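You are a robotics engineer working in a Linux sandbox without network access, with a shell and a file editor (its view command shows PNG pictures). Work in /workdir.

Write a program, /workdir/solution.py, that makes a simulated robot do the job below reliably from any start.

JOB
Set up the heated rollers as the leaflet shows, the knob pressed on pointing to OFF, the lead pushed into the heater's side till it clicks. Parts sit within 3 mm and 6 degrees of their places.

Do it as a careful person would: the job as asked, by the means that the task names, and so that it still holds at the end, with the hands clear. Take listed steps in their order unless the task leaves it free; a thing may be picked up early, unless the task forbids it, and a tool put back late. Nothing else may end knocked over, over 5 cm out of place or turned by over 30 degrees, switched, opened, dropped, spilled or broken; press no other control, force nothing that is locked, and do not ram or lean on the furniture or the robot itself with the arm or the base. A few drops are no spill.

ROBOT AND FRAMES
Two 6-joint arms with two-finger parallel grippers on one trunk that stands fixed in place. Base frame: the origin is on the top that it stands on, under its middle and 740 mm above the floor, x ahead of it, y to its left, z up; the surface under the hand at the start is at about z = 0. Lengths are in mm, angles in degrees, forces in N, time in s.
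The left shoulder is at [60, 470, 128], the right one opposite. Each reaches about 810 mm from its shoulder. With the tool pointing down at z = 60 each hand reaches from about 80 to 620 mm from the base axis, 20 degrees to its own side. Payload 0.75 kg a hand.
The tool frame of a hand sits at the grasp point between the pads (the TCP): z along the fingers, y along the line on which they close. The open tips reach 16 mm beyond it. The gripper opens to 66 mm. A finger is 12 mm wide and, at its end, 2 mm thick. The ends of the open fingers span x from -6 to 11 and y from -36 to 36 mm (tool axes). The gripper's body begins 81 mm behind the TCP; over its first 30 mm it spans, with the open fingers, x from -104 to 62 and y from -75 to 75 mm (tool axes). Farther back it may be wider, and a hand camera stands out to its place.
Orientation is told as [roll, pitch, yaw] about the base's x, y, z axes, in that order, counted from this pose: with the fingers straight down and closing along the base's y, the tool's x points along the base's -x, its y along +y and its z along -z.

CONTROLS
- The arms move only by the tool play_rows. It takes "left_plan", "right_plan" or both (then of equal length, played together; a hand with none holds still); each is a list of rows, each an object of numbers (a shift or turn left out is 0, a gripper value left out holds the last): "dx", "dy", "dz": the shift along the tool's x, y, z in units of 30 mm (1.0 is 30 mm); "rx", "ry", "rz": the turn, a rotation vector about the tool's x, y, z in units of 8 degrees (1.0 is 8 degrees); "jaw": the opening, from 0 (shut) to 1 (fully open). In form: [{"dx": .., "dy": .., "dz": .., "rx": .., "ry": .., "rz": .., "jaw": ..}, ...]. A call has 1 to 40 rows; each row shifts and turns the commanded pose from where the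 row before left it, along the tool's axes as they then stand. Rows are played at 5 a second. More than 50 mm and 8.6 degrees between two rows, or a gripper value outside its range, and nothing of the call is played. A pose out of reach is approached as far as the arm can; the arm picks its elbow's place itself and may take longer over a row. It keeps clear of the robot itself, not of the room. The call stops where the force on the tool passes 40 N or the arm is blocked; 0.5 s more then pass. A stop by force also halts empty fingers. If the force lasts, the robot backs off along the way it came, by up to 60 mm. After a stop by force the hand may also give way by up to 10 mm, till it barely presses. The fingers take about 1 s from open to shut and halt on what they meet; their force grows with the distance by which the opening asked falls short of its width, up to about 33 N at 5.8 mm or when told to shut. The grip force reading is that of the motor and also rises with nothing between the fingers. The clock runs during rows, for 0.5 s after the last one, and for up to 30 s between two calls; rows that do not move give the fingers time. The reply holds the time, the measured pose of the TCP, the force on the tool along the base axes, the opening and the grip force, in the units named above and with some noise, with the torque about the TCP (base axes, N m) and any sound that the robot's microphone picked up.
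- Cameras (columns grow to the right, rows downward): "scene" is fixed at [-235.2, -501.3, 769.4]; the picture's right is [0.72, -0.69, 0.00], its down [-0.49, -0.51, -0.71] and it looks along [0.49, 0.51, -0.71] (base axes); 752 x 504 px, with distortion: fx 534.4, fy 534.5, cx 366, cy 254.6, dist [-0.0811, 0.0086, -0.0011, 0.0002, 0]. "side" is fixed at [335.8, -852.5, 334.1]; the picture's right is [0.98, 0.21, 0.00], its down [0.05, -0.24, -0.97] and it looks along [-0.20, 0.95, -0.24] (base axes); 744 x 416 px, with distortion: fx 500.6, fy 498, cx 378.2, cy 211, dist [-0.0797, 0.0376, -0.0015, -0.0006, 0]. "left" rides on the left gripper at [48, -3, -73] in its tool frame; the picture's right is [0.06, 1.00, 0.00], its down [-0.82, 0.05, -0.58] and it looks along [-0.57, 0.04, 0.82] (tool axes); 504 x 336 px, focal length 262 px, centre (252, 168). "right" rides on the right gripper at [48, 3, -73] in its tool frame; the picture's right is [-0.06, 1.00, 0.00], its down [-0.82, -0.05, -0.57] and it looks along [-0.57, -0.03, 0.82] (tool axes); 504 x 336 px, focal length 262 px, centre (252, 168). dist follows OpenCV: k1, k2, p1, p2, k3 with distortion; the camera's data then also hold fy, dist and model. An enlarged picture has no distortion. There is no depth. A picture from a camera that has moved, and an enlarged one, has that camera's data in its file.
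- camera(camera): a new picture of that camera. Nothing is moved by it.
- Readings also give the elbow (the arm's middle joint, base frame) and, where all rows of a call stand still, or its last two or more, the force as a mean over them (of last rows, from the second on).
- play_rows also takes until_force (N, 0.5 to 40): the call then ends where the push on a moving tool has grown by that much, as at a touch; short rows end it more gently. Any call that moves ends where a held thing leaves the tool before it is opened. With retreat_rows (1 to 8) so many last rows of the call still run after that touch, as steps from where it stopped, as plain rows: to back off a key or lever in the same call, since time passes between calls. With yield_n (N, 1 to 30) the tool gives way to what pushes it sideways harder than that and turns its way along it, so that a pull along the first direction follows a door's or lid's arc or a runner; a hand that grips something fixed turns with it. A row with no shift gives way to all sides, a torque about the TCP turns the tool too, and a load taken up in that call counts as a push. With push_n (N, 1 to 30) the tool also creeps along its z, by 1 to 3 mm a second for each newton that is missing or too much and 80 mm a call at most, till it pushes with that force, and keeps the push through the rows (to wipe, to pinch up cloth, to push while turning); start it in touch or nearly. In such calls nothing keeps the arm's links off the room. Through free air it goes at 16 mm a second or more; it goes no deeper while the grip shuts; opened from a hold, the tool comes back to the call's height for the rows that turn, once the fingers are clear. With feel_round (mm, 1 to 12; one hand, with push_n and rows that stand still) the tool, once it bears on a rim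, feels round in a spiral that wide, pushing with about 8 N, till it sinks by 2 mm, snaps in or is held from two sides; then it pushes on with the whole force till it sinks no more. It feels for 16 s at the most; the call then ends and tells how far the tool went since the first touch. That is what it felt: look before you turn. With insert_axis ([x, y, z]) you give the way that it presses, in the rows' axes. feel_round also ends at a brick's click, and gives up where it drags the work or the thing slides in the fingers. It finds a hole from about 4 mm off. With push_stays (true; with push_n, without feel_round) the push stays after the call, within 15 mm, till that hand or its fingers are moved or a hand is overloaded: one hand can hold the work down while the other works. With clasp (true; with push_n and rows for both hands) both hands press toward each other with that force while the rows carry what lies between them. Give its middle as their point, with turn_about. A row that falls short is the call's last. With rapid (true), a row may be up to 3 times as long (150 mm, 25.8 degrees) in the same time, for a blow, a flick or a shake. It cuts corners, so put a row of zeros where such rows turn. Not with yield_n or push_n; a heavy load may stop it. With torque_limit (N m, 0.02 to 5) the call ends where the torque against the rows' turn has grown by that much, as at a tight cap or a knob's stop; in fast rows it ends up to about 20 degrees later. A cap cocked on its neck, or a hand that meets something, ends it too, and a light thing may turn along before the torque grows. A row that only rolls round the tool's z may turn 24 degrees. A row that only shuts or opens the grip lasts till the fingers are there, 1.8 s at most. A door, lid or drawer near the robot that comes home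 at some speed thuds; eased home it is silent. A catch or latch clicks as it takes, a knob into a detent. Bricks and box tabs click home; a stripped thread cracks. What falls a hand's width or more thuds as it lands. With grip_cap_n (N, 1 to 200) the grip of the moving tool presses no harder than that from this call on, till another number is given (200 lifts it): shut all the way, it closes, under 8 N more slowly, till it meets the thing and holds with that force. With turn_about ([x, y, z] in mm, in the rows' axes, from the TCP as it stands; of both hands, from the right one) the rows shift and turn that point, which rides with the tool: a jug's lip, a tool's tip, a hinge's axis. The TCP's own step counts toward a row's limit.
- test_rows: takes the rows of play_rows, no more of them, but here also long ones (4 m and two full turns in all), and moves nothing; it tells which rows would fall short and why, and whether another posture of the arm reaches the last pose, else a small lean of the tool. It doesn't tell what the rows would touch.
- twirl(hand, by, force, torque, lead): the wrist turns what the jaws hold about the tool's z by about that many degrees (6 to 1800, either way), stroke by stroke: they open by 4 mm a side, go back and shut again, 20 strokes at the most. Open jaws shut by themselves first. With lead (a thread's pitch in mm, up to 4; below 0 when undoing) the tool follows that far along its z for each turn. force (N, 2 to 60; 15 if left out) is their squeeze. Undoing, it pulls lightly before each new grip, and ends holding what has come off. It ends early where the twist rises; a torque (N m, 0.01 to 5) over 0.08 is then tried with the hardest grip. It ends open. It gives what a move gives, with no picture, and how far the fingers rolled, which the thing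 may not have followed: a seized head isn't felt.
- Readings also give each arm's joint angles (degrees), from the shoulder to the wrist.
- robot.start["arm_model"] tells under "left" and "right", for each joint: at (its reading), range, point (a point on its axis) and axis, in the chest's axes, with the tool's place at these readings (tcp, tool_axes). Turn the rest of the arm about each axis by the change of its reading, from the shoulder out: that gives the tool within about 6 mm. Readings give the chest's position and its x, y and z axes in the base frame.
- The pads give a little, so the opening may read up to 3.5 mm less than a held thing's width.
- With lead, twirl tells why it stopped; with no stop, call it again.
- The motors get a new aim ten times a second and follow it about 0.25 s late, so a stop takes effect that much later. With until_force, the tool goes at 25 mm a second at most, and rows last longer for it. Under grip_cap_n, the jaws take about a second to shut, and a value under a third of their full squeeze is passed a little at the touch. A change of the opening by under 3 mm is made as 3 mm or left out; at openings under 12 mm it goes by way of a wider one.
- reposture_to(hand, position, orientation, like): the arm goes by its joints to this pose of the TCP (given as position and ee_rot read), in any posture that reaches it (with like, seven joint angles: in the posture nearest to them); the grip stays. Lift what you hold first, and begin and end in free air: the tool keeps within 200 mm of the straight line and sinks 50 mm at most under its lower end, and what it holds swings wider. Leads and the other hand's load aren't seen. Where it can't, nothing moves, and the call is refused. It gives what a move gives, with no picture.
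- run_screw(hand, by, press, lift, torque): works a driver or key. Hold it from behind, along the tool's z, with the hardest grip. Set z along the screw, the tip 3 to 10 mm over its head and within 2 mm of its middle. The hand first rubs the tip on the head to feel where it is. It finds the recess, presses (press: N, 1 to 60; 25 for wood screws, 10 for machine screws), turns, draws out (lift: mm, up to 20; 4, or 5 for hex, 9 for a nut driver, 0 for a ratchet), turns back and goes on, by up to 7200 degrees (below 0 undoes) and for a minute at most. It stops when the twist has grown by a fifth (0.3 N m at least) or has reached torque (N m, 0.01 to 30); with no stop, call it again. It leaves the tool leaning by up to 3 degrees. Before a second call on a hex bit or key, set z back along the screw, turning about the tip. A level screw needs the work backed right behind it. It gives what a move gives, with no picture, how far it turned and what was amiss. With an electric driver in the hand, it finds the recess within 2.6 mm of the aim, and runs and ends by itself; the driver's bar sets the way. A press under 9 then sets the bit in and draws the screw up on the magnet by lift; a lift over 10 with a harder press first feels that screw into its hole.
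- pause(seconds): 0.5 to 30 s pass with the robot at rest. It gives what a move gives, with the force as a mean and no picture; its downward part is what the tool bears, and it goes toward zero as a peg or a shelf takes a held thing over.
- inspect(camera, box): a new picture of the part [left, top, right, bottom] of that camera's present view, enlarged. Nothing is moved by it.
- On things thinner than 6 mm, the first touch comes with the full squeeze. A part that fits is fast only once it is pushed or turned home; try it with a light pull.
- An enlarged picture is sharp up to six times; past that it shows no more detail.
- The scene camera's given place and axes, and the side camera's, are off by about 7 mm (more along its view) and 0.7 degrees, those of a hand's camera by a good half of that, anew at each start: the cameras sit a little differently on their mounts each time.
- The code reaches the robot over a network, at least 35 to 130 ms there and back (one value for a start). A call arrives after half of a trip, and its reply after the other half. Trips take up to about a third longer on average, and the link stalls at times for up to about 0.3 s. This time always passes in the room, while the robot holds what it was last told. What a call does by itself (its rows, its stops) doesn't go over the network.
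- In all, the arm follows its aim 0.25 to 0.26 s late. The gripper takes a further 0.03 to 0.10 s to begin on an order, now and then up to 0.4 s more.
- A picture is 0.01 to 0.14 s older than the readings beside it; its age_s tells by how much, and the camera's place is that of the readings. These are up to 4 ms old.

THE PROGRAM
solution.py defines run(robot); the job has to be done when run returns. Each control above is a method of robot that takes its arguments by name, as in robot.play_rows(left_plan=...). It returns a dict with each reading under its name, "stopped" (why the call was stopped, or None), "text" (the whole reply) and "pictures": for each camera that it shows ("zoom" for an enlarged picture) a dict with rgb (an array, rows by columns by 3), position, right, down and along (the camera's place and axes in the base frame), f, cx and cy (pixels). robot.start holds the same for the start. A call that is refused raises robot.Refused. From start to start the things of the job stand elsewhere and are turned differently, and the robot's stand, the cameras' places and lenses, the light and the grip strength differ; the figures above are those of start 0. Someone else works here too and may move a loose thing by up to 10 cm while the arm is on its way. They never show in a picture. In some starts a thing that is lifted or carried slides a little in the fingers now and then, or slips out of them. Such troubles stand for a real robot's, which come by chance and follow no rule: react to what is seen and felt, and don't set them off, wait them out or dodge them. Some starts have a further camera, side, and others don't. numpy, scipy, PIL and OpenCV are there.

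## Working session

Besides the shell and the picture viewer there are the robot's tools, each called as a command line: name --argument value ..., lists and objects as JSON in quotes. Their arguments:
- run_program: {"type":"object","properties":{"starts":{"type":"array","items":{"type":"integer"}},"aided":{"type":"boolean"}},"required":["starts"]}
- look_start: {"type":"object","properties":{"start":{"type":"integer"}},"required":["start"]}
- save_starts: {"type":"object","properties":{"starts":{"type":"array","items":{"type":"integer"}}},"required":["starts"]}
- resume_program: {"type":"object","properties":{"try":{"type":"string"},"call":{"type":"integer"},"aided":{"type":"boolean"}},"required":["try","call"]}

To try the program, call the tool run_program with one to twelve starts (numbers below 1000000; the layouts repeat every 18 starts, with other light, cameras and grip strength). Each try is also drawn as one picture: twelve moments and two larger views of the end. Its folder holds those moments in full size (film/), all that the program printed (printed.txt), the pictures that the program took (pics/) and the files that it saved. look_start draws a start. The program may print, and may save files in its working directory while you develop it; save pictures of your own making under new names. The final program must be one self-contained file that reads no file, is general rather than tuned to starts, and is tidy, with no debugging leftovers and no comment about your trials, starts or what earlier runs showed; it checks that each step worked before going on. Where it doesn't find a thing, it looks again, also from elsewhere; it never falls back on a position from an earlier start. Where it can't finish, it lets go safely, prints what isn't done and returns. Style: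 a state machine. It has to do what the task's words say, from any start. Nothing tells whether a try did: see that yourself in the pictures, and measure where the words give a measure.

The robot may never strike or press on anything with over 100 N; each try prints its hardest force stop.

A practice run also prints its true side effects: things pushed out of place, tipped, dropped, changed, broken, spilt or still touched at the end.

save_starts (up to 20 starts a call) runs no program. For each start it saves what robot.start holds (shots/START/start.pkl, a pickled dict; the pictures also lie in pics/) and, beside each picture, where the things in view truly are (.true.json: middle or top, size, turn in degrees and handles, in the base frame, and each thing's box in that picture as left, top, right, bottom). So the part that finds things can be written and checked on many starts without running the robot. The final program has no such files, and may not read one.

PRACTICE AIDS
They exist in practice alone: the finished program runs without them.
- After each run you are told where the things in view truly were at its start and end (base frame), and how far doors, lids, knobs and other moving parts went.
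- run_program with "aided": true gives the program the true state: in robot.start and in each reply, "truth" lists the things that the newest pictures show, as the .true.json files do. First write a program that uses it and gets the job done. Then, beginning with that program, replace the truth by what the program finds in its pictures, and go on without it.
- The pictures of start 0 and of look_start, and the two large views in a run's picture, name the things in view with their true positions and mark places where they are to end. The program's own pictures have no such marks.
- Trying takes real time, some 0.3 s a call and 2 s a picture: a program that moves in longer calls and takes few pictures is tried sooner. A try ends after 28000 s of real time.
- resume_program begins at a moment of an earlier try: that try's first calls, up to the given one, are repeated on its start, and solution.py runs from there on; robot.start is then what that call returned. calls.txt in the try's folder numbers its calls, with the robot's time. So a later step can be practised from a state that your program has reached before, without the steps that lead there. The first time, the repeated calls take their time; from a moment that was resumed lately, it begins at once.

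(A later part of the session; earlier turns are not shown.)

run_program --starts '[112,113,114,115,116,117,118,119,120,121,122,123]' --aided false

```text
start 112: the program ran to its end; ended at 643 s after 426 calls; force stops 0; side effects: none; picture: runs/026_start112/film.png
truly, at the start (base frame, mm): large heated roller middle [231.0, -130.0, 31.0], turned 140.0 degrees; large heated roller middle [91.0, -118.0, 31.0], turned 122.0 degrees; large heated roller middle [290.0, -209.0, 31.0], turned 97.0 degrees; medium heated roller middle [52.0, -219.0, 31.0], turned 102.0 degrees; medium heated roller middle [15.0, -144.0, 31.0], turned 88.0 degrees; small heated roller middle [356.0, -125.0, 31.0], turned 49.0 degrees; small heated roller middle [404.0, -202.0, 31.0], turned -159.0 degrees; small heated roller middle [351.0, -196.0, 31.0], turned 124.0 degrees; pin cup middle [87.0, 22.0, 25.0], turned 7.0 degrees; clear cover middle [337.0, 393.0, 53.0], turned -20.0 degrees; heat knob middle [134.0, 231.0, 9.0], turned 84.0 degrees; lead connector middle [174.0, -184.0, 8.0], turned -7.0 degrees; roller heater middle [303.0, 20.0, 46.0], turned -90.0 degrees; heater lead middle [308.0, -370.0, 3.0]; roller leaflet middle [583.0, 21.0, 133.0], turned -90.0 degrees; wide-tooth comb middle [284.0, -442.0, 19.0], turned -90.0 degrees
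truly, at the end (base frame, mm): large heated roller middle [389.0, -37.0, 83.0], turned 143.0 degrees; large heated roller middle [389.0, 78.0, 83.0], turned 171.0 degrees; large heated roller middle [389.0, 21.0, 83.0], turned 95.0 degrees; medium heated roller middle [331.0, -38.0, 83.0], turned 6.0 degrees; medium heated roller middle [331.0, 79.0, 83.0], turned 74.0 degrees; small heated roller middle [273.0, 20.0, 83.0], turned 65.0 degrees; small heated roller middle [273.0, -38.0, 83.0], turned -111.0 degrees; small heated roller middle [273.0, 78.0, 83.0], turned 148.0 degrees; pin cup middle [332.0, 20.0, 77.0], turned 53.0 degrees; clear cover middle [331.0, 20.0, 97.0], turned -89.0 degrees; heat knob middle [196.0, -30.0, 53.0], turned -90.0 degrees; lead connector middle [208.0, -93.0, 24.0], turned 0.0 degrees; wide-tooth comb middle [284.0, -442.0, 19.0], turned -90.0 degrees; coconut oil bottle middle [328.0, -580.0, 54.0], turned -90.0 degrees; dripper nozzle middle [228.0, -502.0, 22.0], turned 90.0 degrees; wooden rest middle [283.0, -465.0, 8.0], turned -90.0 degrees
All parts are in their places.

start 113: the program ran to its end; ended at 598 s after 392 calls; force stops 0; side effects: none; picture: runs/026_start113/film.png
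truly, at the start (base frame, mm): large heated roller middle [358.0, -187.0, 31.0], turned 141.0 degrees; large heated roller middle [435.0, -177.0, 31.0], turned -98.0 degrees; large heated roller middle [310.0, -277.0, 31.0], turned 98.0 degrees; medium heated roller middle [430.0, -264.0, 31.0], turned 83.0 degrees; medium heated roller middle [116.0, -284.0, 31.0], turned 155.0 degrees; small heated roller middle [138.0, -213.0, 31.0], turned -145.0 degrees; small heated roller middle [222.0, -205.0, 31.0], turned 18.0 degrees; small heated roller middle [274.0, -216.0, 31.0], turned 24.0 degrees; pin cup middle [124.0, -83.0, 25.0], turned -73.0 degrees; clear cover middle [306.0, 219.0, 53.0], turned -92.0 degrees; heat knob middle [124.0, 7.0, 9.0], turned 38.0 degrees; lead connector middle [178.0, -318.0, 8.0], turned 17.0 degrees; roller heater middle [303.0, -30.0, 46.0], turned -90.0 degrees; roller leaflet middle [582.0, -10.0, 133.0], turned -90.0 degrees; heater lead middle [364.0, -411.0, 3.0]; wide-tooth comb middle [284.0, -492.0, 19.0], turned -90.0 degrees
truly, at the end (base frame, mm): large heated roller middle [389.0, 28.0, 83.0], turned 149.0 degrees; large heated roller middle [390.0, -88.0, 83.0], turned -87.0 degrees; large heated roller middle [389.0, -29.0, 83.0], turned 95.0 degrees; medium heated roller middle [331.0, 28.0, 83.0], turned 94.0 degrees; medium heated roller middle [332.0, -88.0, 83.0], turned 76.0 degrees; small heated roller middle [273.0, 29.0, 83.0], turned -137.0 degrees; small heated roller middle [273.0, -88.0, 83.0], turned 2.0 degrees; small heated roller middle [273.0, -29.0, 83.0], turned 43.0 degrees; pin cup middle [331.0, -29.0, 77.0], turned -100.0 degrees; clear cover middle [331.0, -31.0, 97.0], turned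 -90.0 degrees; heat knob middle [196.0, -80.0, 53.0], turned -90.0 degrees; lead connector middle [208.0, -143.0, 24.0], turned 0.0 degrees; wide-tooth comb middle [284.0, -492.0, 19.0], turned -90.0 degrees; wooden rest middle [283.0, -515.0, 8.0], turned -90.0 degrees; dripper nozzle middle [228.0, -552.0, 22.0], turned 90.0 degrees; drinking straw middle [303.0, 690.0, 84.0], turned 90.0 degrees
All parts are in their places.

start 114: the program ran to its end; ended at 606 s after 404 calls; force stops 0; side effects: none; picture: runs/026_start114/film.png
truly, at the start (base frame, mm): large heated roller middle [322.0, -145.0, 31.0], turned 89.0 degrees; large heated roller middle [406.0, -82.0, 31.0], turned 6.0 degrees; large heated roller middle [94.0, 175.0, 31.0], turned -80.0 degrees; medium heated roller middle [308.0, -226.0, 31.0], turned 70.0 degrees; medium heated roller middle [85.0, 94.0, 31.0], turned 82.0 degrees; small heated roller middle [242.0, -77.0, 31.0], turned 94.0 degrees; small heated roller middle [392.0, -238.0, 31.0], turned 67.0 degrees; small heated roller middle [125.0, 27.0, 31.0], turned 41.0 degrees; pin cup middle [91.0, -185.0, 25.0], turned 17.0 degrees; clear cover middle [280.0, 319.0, 53.0], turned -83.0 degrees; heat knob middle [83.0, 262.0, 9.0], turned 20.0 degrees; lead connector middle [189.0, -120.0, 8.0], turned -1.0 degrees; roller heater middle [303.0, 70.0, 46.0], turned -90.0 degrees; roller leaflet middle [571.0, 46.0, 133.0], turned -89.0 degrees; heater lead middle [341.0, -292.0, 3.0]; wide-tooth comb middle [284.0, -392.0, 19.0], turned -90.0 degrees
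truly, at the end (base frame, mm): large heated roller middle [390.0, 12.0, 83.0], turned 104.0 degrees; large heated roller middle [390.0, 70.0, 83.0], turned -11.0 degrees; large heated roller middle [389.0, 128.0, 83.0], turned -47.0 degrees; medium heated roller middle [331.0, 12.0, 83.0], turned 68.0 degrees; medium heated roller middle [331.0, 127.0, 83.0], turned 173.0 degrees; small heated roller middle [273.0, 69.0, 83.0], turned 106.0 degrees; small heated roller middle [273.0, 12.0, 83.0], turned 122.0 degrees; small heated roller middle [273.0, 127.0, 83.0], turned 63.0 degrees; pin cup middle [332.0, 69.0, 77.0], turned 38.0 degrees; clear cover middle [332.0, 70.0, 97.0], turned -90.0 degrees; heat knob middle [196.0, 20.0, 53.0], turned -91.0 degrees; lead connector middle [208.0, -44.0, 24.0], turned 0.0 degrees; coconut oil bottle middle [328.0, -530.0, 54.0], turned -90.0 degrees; wide-tooth comb middle [284.0, -392.0, 19.0], turned -90.0 degrees; dripper nozzle middle [228.0, -452.0, 22.0], turned 90.0 degrees; wooden rest middle [283.0, -415.0, 8.0], turned -90.0 degrees
All parts are in their places.

start 115: the program ran to its end; ended at 617 s after 409 calls; force stops 0; side effects: none; picture: runs/026_start115/film.png
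truly, at the start (base frame, mm): large heated roller middle [394.0, -189.0, 31.0], turned 87.0 degrees; large heated roller middle [323.0, -140.0, 31.0], turned -139.0 degrees; large heated roller middle [293.0, -265.0, 31.0], turned 91.0 degrees; medium heated roller middle [525.0, -118.0, 31.0], turned 33.0 degrees; medium heated roller middle [175.0, -316.0, 31.0], turned 24.0 degrees; small heated roller middle [128.0, -233.0, 31.0], turned 120.0 degrees; small heated roller middle [535.0, -185.0, 31.0], turned 66.0 degrees; small heated roller middle [116.0, -135.0, 31.0], turned 40.0 degrees; pin cup middle [187.0, -130.0, 25.0], turned 36.0 degrees; clear cover middle [340.0, 338.0, 53.0], turned -78.0 degrees; heat knob middle [176.0, 92.0, 9.0], turned 137.0 degrees; lead connector middle [247.0, -156.0, 8.0], turned -6.0 degrees; roller heater middle [353.0, 20.0, 46.0], turned -90.0 degrees; heater lead middle [383.0, -341.0, 3.0]; roller leaflet middle [625.0, 165.0, 133.0], turned -89.0 degrees; wide-tooth comb middle [334.0, -442.0, 19.0], turned -90.0 degrees
truly, at the end (base frame, mm): large heated roller middle [440.0, 20.0, 83.0], turned 90.0 degrees; large heated roller middle [439.0, 78.0, 83.0], turned -119.0 degrees; large heated roller middle [439.0, -37.0, 83.0], turned 111.0 degrees; medium heated roller middle [381.0, -38.0, 83.0], turned 74.0 degrees; medium heated roller middle [382.0, 78.0, 83.0], turned -83.0 degrees; small heated roller middle [323.0, 20.0, 83.0], turned 108.0 degrees; small heated roller middle [323.0, 78.0, 83.0], turned 100.0 degrees; small heated roller middle [323.0, -38.0, 83.0], turned 8.0 degrees; pin cup middle [380.0, 20.0, 77.0], turned 30.0 degrees; clear cover middle [380.0, 20.0, 97.0], turned -90.0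 degrees; heat knob middle [246.0, -30.0, 53.0], turned -90.0 degrees; lead connector middle [258.0, -93.0, 24.0], turned 0.0 degrees; wide-tooth comb middle [334.0, -442.0, 19.0], turned -90.0 degrees; dripper nozzle middle [278.0, -502.0, 22.0], turned 90.0 degrees; wooden rest middle [333.0, -465.0, 8.0], turned -90.0 degrees; coconut oil bottle middle [378.0, -580.0, 54.0], turned -90.0 degrees
All parts are in their places.

start 116: the program ran to its end; ended at 624 s after 404 calls; force stops 0; side effects: none; picture: runs/026_start116/film.png
truly, at the start (base frame, mm): large heated roller middle [470.0, -150.0, 31.0], turned -39.0 degrees; large heated roller middle [91.0, -286.0, 31.0], turned -6.0 degrees; large heated roller middle [165.0, -177.0, 31.0], turned -174.0 degrees; medium heated roller middle [318.0, -195.0, 31.0], turned 61.0 degrees; medium heated roller middle [188.0, -250.0, 31.0], turned 116.0 degrees; small heated roller middle [409.0, -191.0, 31.0], turned 130.0 degrees; small heated roller middle [468.0, -313.0, 31.0], turned 105.0 degrees; small heated roller middle [265.0, -251.0, 31.0], turned 174.0 degrees; pin cup middle [123.0, -41.0, 25.0], turned 125.0 degrees; clear cover middle [199.0, 279.0, 53.0], turned -132.0 degrees; heat knob middle [131.0, 26.0, 9.0], turned -133.0 degrees; lead connector middle [89.0, -218.0, 8.0], turned 5.0 degrees; roller heater middle [353.0, 20.0, 46.0], turned -90.0 degrees; heater lead middle [310.0, -315.0, 4.0]; mains plug middle [523.0, -333.0, 21.0], turned -85.0 degrees; roller leaflet middle [624.0, 25.0, 133.0], turned -88.0 degrees
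truly, at the end (base frame, mm): large heated roller middle [439.0, -38.0, 83.0], turned -21.0 degrees; large heated roller middle [439.0, 20.0, 83.0], turned -165.0 degrees; large heated roller middle [439.0, 78.0, 83.0], turned -122.0 degrees; medium heated roller middle [381.0, 79.0, 83.0], turned 38.0 degrees; medium heated roller middle [381.0, -37.0, 83.0], turned 95.0 degrees; small heated roller middle [323.0, -37.0, 83.0], turned 136.0 degrees; small heated roller middle [323.0, 78.0, 83.0], turned 150.0 degrees; small heated roller middle [323.0, 20.0, 83.0], turned -172.0 degrees; pin cup middle [381.0, 21.0, 77.0], turned 108.0 degrees; clear cover middle [382.0, 20.0, 97.0], turned -90.0 degrees; heat knob middle [246.0, -30.0, 53.0], turned -89.0 degrees; lead connector middle [258.0, -94.0, 24.0], turned 0.0 degrees; wide-tooth comb middle [334.0, -442.0, 19.0], turned -90.0 degrees; dripper nozzle middle [278.0, -502.0, 22.0], turned 90.0 degrees; wooden rest middle [333.0, -465.0, 8.0], turned -90.0 degrees; coconut oil bottle middle [378.0, -580.0, 54.0], turned -90.0 degrees
All parts are in their places.

start 117: the program ran to its end; ended at 622 s after 402 calls; force stops 0; side effects: none; picture: runs/026_start117/film.png
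truly, at the start (base frame, mm): large heated roller middle [373.0, -160.0, 31.0], turned 73.0 degrees; large heated roller middle [285.0, -244.0, 31.0], turned 91.0 degrees; large heated roller middle [312.0, -96.0, 31.0], turned 67.0 degrees; medium heated roller middle [511.0, -158.0, 31.0], turned 97.0 degrees; medium heated roller middle [189.0, -193.0, 31.0], turned 32.0 degrees; small heated roller middle [458.0, -167.0, 31.0], turned -17.0 degrees; small heated roller middle [103.0, -105.0, 31.0], turned -50.0 degrees; small heated roller middle [292.0, -155.0, 31.0], turned -13.0 degrees; pin cup middle [144.0, 96.0, 25.0], turned 79.0 degrees; clear cover middle [283.0, 354.0, 53.0], turned 27.0 degrees; heat knob middle [90.0, 177.0, 9.0], turned 120.0 degrees; lead connector middle [244.0, -146.0, 8.0], turned 14.0 degrees; roller heater middle [353.0, 70.0, 46.0], turned -90.0 degrees; roller leaflet middle [618.0, 133.0, 133.0], turned -92.0 degrees; heater lead middle [431.0, -268.0, 3.0]; wide-tooth comb middle [334.0, -392.0, 19.0], turned -90.0 degrees
truly, at the end (base frame, mm): large heated roller middle [440.0, 12.0, 83.0], turned 69.0 degrees; large heated roller middle [439.0, 70.0, 83.0], turned -167.0 degrees; large heated roller middle [439.0, 128.0, 83.0], turned 90.0 degrees; medium heated roller middle [381.0, 12.0, 83.0], turned 128.0 degrees; medium heated roller middle [382.0, 128.0, 83.0], turned 82.0 degrees; small heated roller middle [323.0, 70.0, 83.0], turned 12.0 degrees; small heated roller middle [323.0, 128.0, 83.0], turned -14.0 degrees; small heated roller middle [324.0, 12.0, 83.0], turned -12.0 degrees; pin cup middle [381.0, 71.0, 77.0], turned 118.0 degrees; clear cover middle [381.0, 69.0, 97.0], turned 0.0 degrees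; heat knob middle [246.0, 20.0, 53.0], turned -90.0 degrees; lead connector middle [258.0, -43.0, 24.0], turned 0.0 degrees; dripper nozzle middle [278.0, -452.0, 22.0], turned 90.0 degrees; coconut oil bottle middle [378.0, -530.0, 54.0], turned -90.0 degrees; oil cap middle [278.0, -535.0, 22.0], turned 90.0 degrees; wide-tooth comb middle [334.0, -392.0, 19.0], turned -90.0 degrees
All parts are in their places.

start 118: the program ran to its end; ended at 609 s after 399 calls; force stops 0; side effects: none; picture: runs/026_start118/film.png
truly, at the start (base frame, mm): large heated roller middle [503.0, -65.0, 31.0], turned 44.0 degrees; large heated roller middle [91.0, 40.0, 31.0], turned 137.0 degrees; large heated roller middle [299.0, -72.0, 31.0], turned 111.0 degrees; medium heated roller middle [423.0, -84.0, 31.0], turned 123.0 degrees; medium heated roller middle [267.0, -145.0, 31.0], turned 7.0 degrees; small heated roller middle [351.0, -14.0, 31.0], turned 7.0 degrees; small heated roller middle [350.0, -216.0, 31.0], turned 61.0 degrees; small heated roller middle [174.0, -251.0, 31.0], turned -9.0 degrees; pin cup middle [172.0, 24.0, 25.0], turned 31.0 degrees; clear cover middle [368.0, 338.0, 53.0], turned -87.0 degrees; heat knob middle [99.0, 166.0, 9.0], turned -55.0 degrees; lead connector middle [213.0, -68.0, 8.0], turned 5.0 degrees; roller heater middle [353.0, 120.0, 46.0], turned -90.0 degrees; heater lead middle [382.0, -224.0, 3.0]; roller leaflet middle [621.0, 198.0, 133.0], turned -90.0 degrees; wide-tooth comb middle [334.0, -342.0, 19.0], turned -90.0 degrees
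truly, at the end (base frame, mm): large heated roller middle [439.0, 62.0, 83.0], turned 66.0 degrees; large heated roller middle [439.0, 121.0, 83.0], turned -140.0 degrees; large heated roller middle [440.0, 178.0, 83.0], turned 123.0 degrees; medium heated roller middle [381.0, 63.0, 83.0], turned 124.0 degrees; medium heated roller middle [381.0, 178.0, 83.0], turned 32.0 degrees; small heated roller middle [323.0, 178.0, 83.0], turned 36.0 degrees; small heated roller middle [323.0, 63.0, 83.0], turned 77.0 degrees; small heated roller middle [323.0, 121.0, 83.0], turned 109.0 degrees; pin cup middle [381.0, 121.0, 77.0], turned 63.0 degrees; clear cover middle [382.0, 119.0, 97.0], turned -90.0 degrees; heat knob middle [246.0, 70.0, 53.0], turned -90.0 degrees; lead connector middle [258.0, 6.0, 24.0], turned 0.0 degrees; coconut oil bottle middle [378.0, -480.0, 54.0], turned -90.0 degrees; oil cap middle [278.0, -485.0, 22.0], turned 90.0 degrees; dripper nozzle middle [278.0, -402.0, 22.0], turned 90.0 degrees; wide-tooth comb middle [334.0, -342.0, 19.0], turned -90.0 degrees
All parts are in their places.

start 119: the program ran to its end; ended at 585 s after 363 calls; force stops 0; side effects: none; picture: runs/026_start119/film.png
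truly, at the start (base frame, mm): large heated roller middle [388.0, -46.0, 31.0], turned 133.0 degrees; large heated roller middle [325.0, -200.0, 31.0], turned 81.0 degrees; large heated roller middle [154.0, 102.0, 31.0], turned 102.0 degrees; medium heated roller middle [111.0, 18.0, 31.0], turned 168.0 degrees; medium heated roller middle [166.0, 40.0, 31.0], turned -108.0 degrees; small heated roller middle [162.0, -17.0, 31.0], turned -89.0 degrees; small heated roller middle [456.0, -149.0, 31.0], turned 86.0 degrees; small heated roller middle [379.0, -117.0, 31.0], turned 31.0 degrees; pin cup middle [318.0, -72.0, 25.0], turned 75.0 degrees; clear cover middle [386.0, 433.0, 53.0], turned -160.0 degrees; heat knob middle [141.0, 251.0, 9.0], turned -105.0 degrees; lead connector middle [231.0, -88.0, 8.0], turned 1.0 degrees; roller heater middle [353.0, 120.0, 46.0], turned -90.0 degrees; roller leaflet middle [632.0, 140.0, 133.0], turned -90.0 degrees; heater lead middle [390.0, -255.0, 3.0]; wide-tooth comb middle [334.0, -342.0, 19.0], turned -90.0 degrees
truly, at the end (base frame, mm): large heated roller middle [439.0, 178.0, 83.0], turned 150.0 degrees; large heated roller middle [439.0, 62.0, 83.0], turned -179.0 degrees; large heated roller middle [440.0, 120.0, 83.0], turned 147.0 degrees; medium heated roller middle [381.0, 62.0, 83.0], turned -111.0 degrees; medium heated roller middle [381.0, 178.0, 83.0], turned -26.0 degrees; small heated roller middle [323.0, 178.0, 83.0], turned -45.0 degrees; small heated roller middle [323.0, 121.0, 83.0], turned 105.0 degrees; small heated roller middle [323.0, 63.0, 83.0], turned 47.0 degrees; pin cup middle [381.0, 121.0, 77.0], turned 104.0 degrees; clear cover middle [386.0, 433.0, 53.0], turned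 -160.0 degrees; heat knob middle [102.0, 207.0, 9.0], turned -90.0 degrees; lead connector middle [231.0, -88.0, 8.0], turned 1.0 degrees; coconut oil bottle middle [378.0, -480.0, 54.0], turned -90.0 degrees; oil cap middle [278.0, -485.0, 22.0], turned 90.0 degrees; dripper nozzle middle [278.0, -402.0, 22.0], turned 90.0 degrees; wide-tooth comb middle [334.0, -342.0, 19.0], turned -90.0 degrees
Setback: no grip reaches the knob
Setback: no grip reaches the knob
Setback: no grip reaches the knob
Setback: no grip reaches the knob
Setback: no grip reaches the knob
Setback: no grip reaches the knob
Setback: no grip reaches the knob
Setback: no grip reaches the knob
Setback: no grip reaches the knob
Setback: no grip reaches the knob
Setback: no grip reaches the knob
Setback: no grip reaches the knob
Setback: no grip reaches the knob
Setback: no grip reaches the knob
Setback: no grip reaches the knob
Setback: no grip reaches the knob
Setback: no grip reaches the knob
Not done: knob, cover, lead

start 120: the program ran to its end; ended at 734 s after 476 calls; force stops 0; side effects: none; picture: runs/026_start120/film.png
truly, at the start (base frame, mm): large heated roller middle [483.0, -107.0, 31.0], turned -100.0 degrees; large heated roller middle [82.0, 26.0, 31.0], turned 106.0 degrees; large heated roller middle [162.0, -165.0, 31.0], turned 26.0 degrees; medium heated roller middle [408.0, -139.0, 31.0], turned 122.0 degrees; medium heated roller middle [291.0, -185.0, 31.0], turned 90.0 degrees; small heated roller middle [326.0, -87.0, 31.0], turned 155.0 degrees; small heated roller middle [452.0, -267.0, 31.0], turned 68.0 degrees; small heated roller middle [331.0, -138.0, 31.0], turned 101.0 degrees; pin cup middle [154.0, 34.0, 25.0], turned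 -64.0 degrees; clear cover middle [366.0, 329.0, 53.0], turned -126.0 degrees; heat knob middle [197.0, 238.0, 9.0], turned 41.0 degrees; lead connector middle [278.0, -74.0, 8.0], turned -3.0 degrees; roller heater middle [353.0, 70.0, 46.0], turned -90.0 degrees; heater lead middle [426.0, -249.0, 3.0]; wide-tooth comb middle [334.0, -392.0, 19.0], turned -90.0 degrees; wooden rest middle [333.0, -415.0, 8.0], turned -90.0 degrees
truly, at the end (base frame, mm): large heated roller middle [439.0, 12.0, 83.0], turned -90.0 degrees; large heated roller middle [439.0, 70.0, 83.0], turned -165.0 degrees; large heated roller middle [439.0, 128.0, 83.0], turned 45.0 degrees; medium heated roller middle [381.0, 12.0, 83.0], turned 118.0 degrees; medium heated roller middle [382.0, 128.0, 83.0], turned 135.0 degrees; small heated roller middle [323.0, 128.0, 83.0], turned 157.0 degrees; small heated roller middle [323.0, 12.0, 83.0], turned 79.0 degrees; small heated roller middle [323.0, 70.0, 83.0], turned 105.0 degrees; pin cup middle [381.0, 71.0, 77.0], turned -70.0 degrees; clear cover middle [382.0, 70.0, 97.0], turned 180.0 degrees; heat knob middle [246.0, 20.0, 53.0], turned -91.0 degrees; lead connector middle [258.0, -44.0, 24.0], turned 0.0 degrees; dripper nozzle middle [278.0, -452.0, 22.0], turned 90.0 degrees; coconut oil bottle middle [378.0, -530.0, 54.0], turned -90.0 degrees; wide-tooth comb middle [334.0, -392.0, 19.0], turned -90.0 degrees; oil cap middle [278.0, -535.0, 22.0], turned 90.0 degrees
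All parts are in their places.

start 121: the program ran to its end; ended at 752 s after 475 calls; force stops 0; side effects: none; picture: runs/026_start121/film.png
truly, at the start (base frame, mm): large heated roller middle [472.0, -95.0, 31.0], turned 103.0 degrees; large heated roller middle [403.0, -108.0, 31.0], turned -101.0 degrees; large heated roller middle [335.0, -186.0, 31.0], turned 108.0 degrees; medium heated roller middle [262.0, -254.0, 31.0], turned 91.0 degrees; medium heated roller middle [343.0, -110.0, 31.0], turned 22.0 degrees; small heated roller middle [246.0, -123.0, 31.0], turned 164.0 degrees; small heated roller middle [199.0, -246.0, 31.0], turned -101.0 degrees; small heated roller middle [171.0, 55.0, 31.0], turned 56.0 degrees; pin cup middle [100.0, -131.0, 25.0], turned 73.0 degrees; clear cover middle [429.0, 387.0, 53.0], turned 36.0 degrees; heat knob middle [130.0, 202.0, 9.0], turned -71.0 degrees; lead connector middle [175.0, -114.0, 8.0], turned -11.0 degrees; roller heater middle [353.0, 70.0, 46.0], turned -90.0 degrees; heater lead middle [307.0, -309.0, 3.0]; wide-tooth comb middle [334.0, -392.0, 19.0], turned -90.0 degrees; wooden rest middle [333.0, -415.0, 8.0], turned -90.0 degrees
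truly, at the end (base frame, mm): large heated roller middle [439.0, 13.0, 83.0], turned 104.0 degrees; large heated roller middle [439.0, 128.0, 83.0], turned -30.0 degrees; large heated roller middle [439.0, 70.0, 83.0], turned 117.0 degrees; medium heated roller middle [381.0, 12.0, 83.0], turned 120.0 degrees; medium heated roller middle [381.0, 128.0, 83.0], turned 31.0 degrees; small heated roller middle [323.0, 70.0, 83.0], turned 172.0 degrees; small heated roller middle [323.0, 13.0, 83.0], turned -116.0 degrees; small heated roller middle [323.0, 129.0, 83.0], turned 105.0 degrees; pin cup middle [381.0, 70.0, 77.0], turned 113.0 degrees; clear cover middle [381.0, 70.0, 97.0], turned 0.0 degrees; heat knob middle [246.0, 20.0, 53.0], turned -90.0 degrees; lead connector middle [258.0, -43.0, 24.0], turned 0.0 degrees; dripper nozzle middle [278.0, -452.0, 22.0], turned 90.0 degrees; coconut oil bottle middle [378.0, -530.0, 54.0], turned -90.0 degrees; oil cap middle [278.0, -535.0, 22.0], turned 90.0 degrees; wide-tooth comb middle [334.0, -392.0, 19.0], turned -90.0 degrees
All parts are in their places.

start 122: the program ran to its end; ended at 632 s after 397 calls; force stops 0; side effects: none; picture: runs/026_start122/film.png
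truly, at the start (base frame, mm): large heated roller middle [413.0, -173.0, 31.0], turned -99.0 degrees; large heated roller middle [342.0, -325.0, 31.0], turned 92.0 degrees; large heated roller middle [285.0, -244.0, 31.0], turned 97.0 degrees; medium heated roller middle [470.0, -155.0, 31.0], turned 81.0 degrees; medium heated roller middle [193.0, -304.0, 31.0], turned -137.0 degrees; small heated roller middle [363.0, -385.0, 31.0], turned -179.0 degrees; small heated roller middle [536.0, -230.0, 31.0], turned 88.0 degrees; small heated roller middle [83.0, -92.0, 31.0], turned -102.0 degrees; pin cup middle [180.0, -67.0, 25.0], turned 62.0 degrees; clear cover middle [342.0, 321.0, 53.0], turned -159.0 degrees; heat knob middle [143.0, -1.0, 9.0], turned 59.0 degrees; lead connector middle [103.0, -204.0, 8.0], turned 3.0 degrees; roller heater middle [353.0, 20.0, 46.0], turned -90.0 degrees; heater lead middle [327.0, -342.0, 3.0]; mains plug middle [534.0, -333.0, 21.0], turned -87.0 degrees; roller leaflet middle [619.0, 146.0, 133.0], turned -89.0 degrees
truly, at the end (base frame, mm): large heated roller middle [439.0, 21.0, 83.0], turned -113.0 degrees; large heated roller middle [439.0, 79.0, 83.0], turned -127.0 degrees; large heated roller middle [440.0, -38.0, 83.0], turned 117.0 degrees; medium heated roller middle [381.0, 79.0, 83.0], turned 105.0 degrees; medium heated roller middle [381.0, -37.0, 83.0], turned -143.0 degrees; small heated roller middle [324.0, -38.0, 83.0], turned -151.0 degrees; small heated roller middle [323.0, 21.0, 83.0], turned 106.0 degrees; small heated roller middle [323.0, 79.0, 83.0], turned -60.0 degrees; pin cup middle [381.0, 20.0, 77.0], turned 75.0 degrees; clear cover middle [381.0, 20.0, 97.0], turned -180.0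 degrees; heat knob middle [246.0, -30.0, 53.0], turned -90.0 degrees; lead connector middle [258.0, -93.0, 24.0], turned 0.0 degrees; wide-tooth comb middle [334.0, -442.0, 19.0], turned -90.0 degrees; dripper nozzle middle [278.0, -502.0, 22.0], turned 90.0 degrees; wooden rest middle [333.0, -465.0, 8.0], turned -90.0 degrees; coconut oil bottle middle [378.0, -580.0, 54.0], turned -90.0 degrees
All parts are in their places.

start 123: the program ran to its end; ended at 656 s after 434 calls; force stops 0; side effects: none; picture: runs/026_start123/film.png
truly, at the start (base frame, mm): large heated roller middle [415.0, -87.0, 31.0], turned 116.0 degrees; large heated roller middle [39.0, -111.0, 31.0], turned 68.0 degrees; large heated roller middle [146.0, 79.0, 31.0], turned 160.0 degrees; medium heated roller middle [511.0, -166.0, 31.0], turned 65.0 degrees; medium heated roller middle [161.0, -20.0, 31.0], turned 126.0 degrees; small heated roller middle [478.0, -92.0, 31.0], turned 21.0 degrees; small heated roller middle [515.0, -257.0, 31.0], turned 121.0 degrees; small heated roller middle [341.0, -135.0, 31.0], turned 50.0 degrees; pin cup middle [321.0, -68.0, 25.0], turned 91.0 degrees; clear cover middle [308.0, 405.0, 53.0], turned 96.0 degrees; heat knob middle [189.0, 228.0, 9.0], turned 167.0 degrees; lead connector middle [236.0, -140.0, 8.0], turned 0.0 degrees; roller heater middle [353.0, 70.0, 46.0], turned -90.0 degrees; heater lead middle [393.0, -308.0, 3.0]; roller leaflet middle [632.0, 90.0, 133.0], turned -90.0 degrees; wide-tooth comb middle [334.0, -392.0, 19.0], turned -90.0 degrees
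truly, at the end (base frame, mm): large heated roller middle [439.0, 12.0, 83.0], turned 133.0 degrees; large heated roller middle [439.0, 128.0, 83.0], turned 170.0 degrees; large heated roller middle [439.0, 70.0, 83.0], turned -162.0 degrees; medium heated roller middle [381.0, 12.0, 83.0], turned 84.0 degrees; medium heated roller middle [382.0, 128.0, 83.0], turned 152.0 degrees; small heated roller middle [323.0, 129.0, 83.0], turned 45.0 degrees; small heated roller middle [323.0, 12.0, 83.0], turned 133.0 degrees; small heated roller middle [323.0, 70.0, 83.0], turned 53.0 degrees; pin cup middle [381.0, 69.0, 77.0], turned 62.0 degrees; clear cover middle [382.0, 70.0, 97.0], turned 90.0 degrees; heat knob middle [246.0, 20.0, 53.0], turned -90.0 degrees; lead connector middle [258.0, -44.0, 24.0], turned 0.0 degrees; dripper nozzle middle [278.0, -452.0, 22.0], turned 90.0 degrees; coconut oil bottle middle [378.0, -530.0, 54.0], turned -90.0 degrees; wide-tooth comb middle [334.0, -392.0, 19.0], turned -90.0 degrees; oil cap middle [278.0, -535.0, 22.0], turned 90.0 degrees
Setback: the knob is not seen level and pointing to OFF
All parts are in their places.
```

View /workdir/runs/026_start119/film.png

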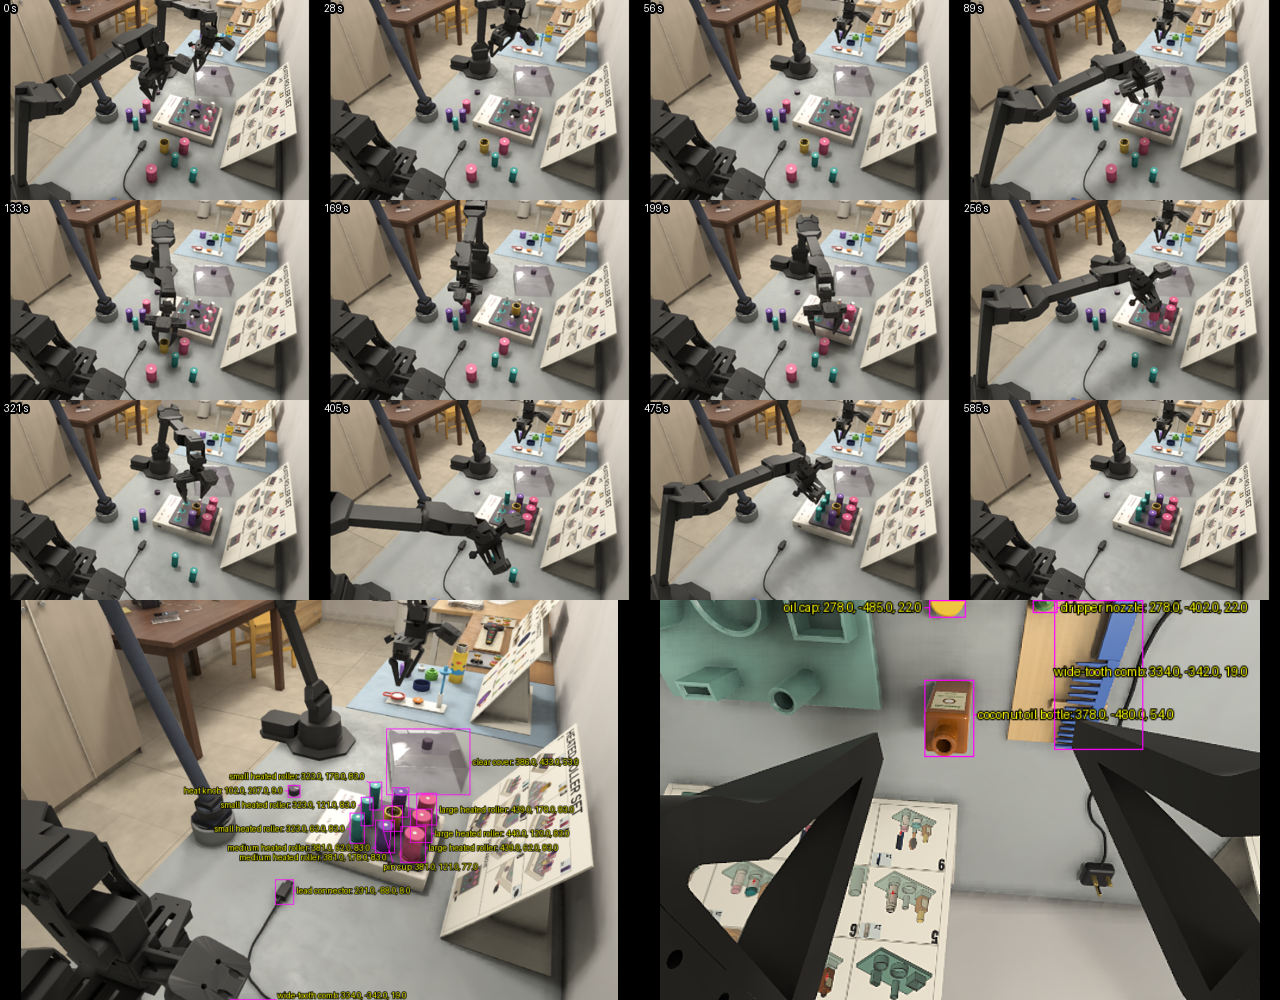

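```bash
cd /workdir && cp solution.py old/solution_026_final.py && cp -r src old/src_026 && ls src && wc -l src/* && tail -70 runs/026_start119/calls.txt | cut -c1-170
```

```text
a_base.py
b_shapes.py
c_view.py
d_arm.py
e_find.py
f_plan.py
g_table.py
h_job.py
   96 src/a_base.py
  106 src/b_shapes.py
  133 src/c_view.py
  287 src/d_arm.py
  134 src/e_find.py
  122 src/f_plan.py
  154 src/g_table.py
  460 src/h_job.py
 1492 total
294 468.3 s play_rows
295 470.4 s play_rows
296 470.5 s camera
297 471.8 s play_rows
298 472.9 s play_rows
299 475.2 s play_rows
300 476.4 s play_rows
301 476.6 s camera
302 482.8 s play_rows
303 486.8 s play_rows
304 487.7 s reposture_to
305 487.8 s camera
306 490.1 s play_rows
307 490.3 s camera
308 490.5 s camera
309 494.3 s play_rows
310 494.4 s camera
311 497.8 s play_rows
312 497.9 s camera
313 501.8 s play_rows
314 502.6 s reposture_to
315 502.8 s camera
316 506.5 s play_rows
317 507.4 s reposture_to
318 507.5 s camera
319 511.2 s play_rows
320 512.1 s reposture_to
321 512.2 s camera
322 516.0 s play_rows
323 516.8 s reposture_to
324 517.0 s camera
325 520.7 s play_rows
326 521.5 s reposture_to
327 521.7 s camera
328 525.5 s play_rows
329 526.3 s reposture_to
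330 526.4 s camera
331 530.2 s play_rows
332 531.1 s reposture_to
333 531.2 s camera
334 535.1 s play_rows
335 536.0 s reposture_to
336 536.1 s camera
337 540.1 s play_rows
338 541.0 s reposture_to
339 541.1 s camera
340 545.2 s play_rows
341 546.0 s reposture_to
342 546.2 s camera
343 550.2 s play_rows
344 551.0 s reposture_to
345 551.2 s camera
346 555.1 s play_rows
347 556.0 s reposture_to
348 556.1 s camera
349 560.2 s play_rows
350 561.0 s reposture_to
351 561.2 s camera
352 565.2 s play_rows
353 566.0 s reposture_to
354 566.2 s camera
355 570.3 s play_rows
356 571.1 s reposture_to
357 571.3 s camera
358 575.3 s play_rows
359 576.1 s reposture_to
360 576.2 s camera
361 580.3 s play_rows
362 581.2 s reposture_to
363 584.8 s play_rows
```

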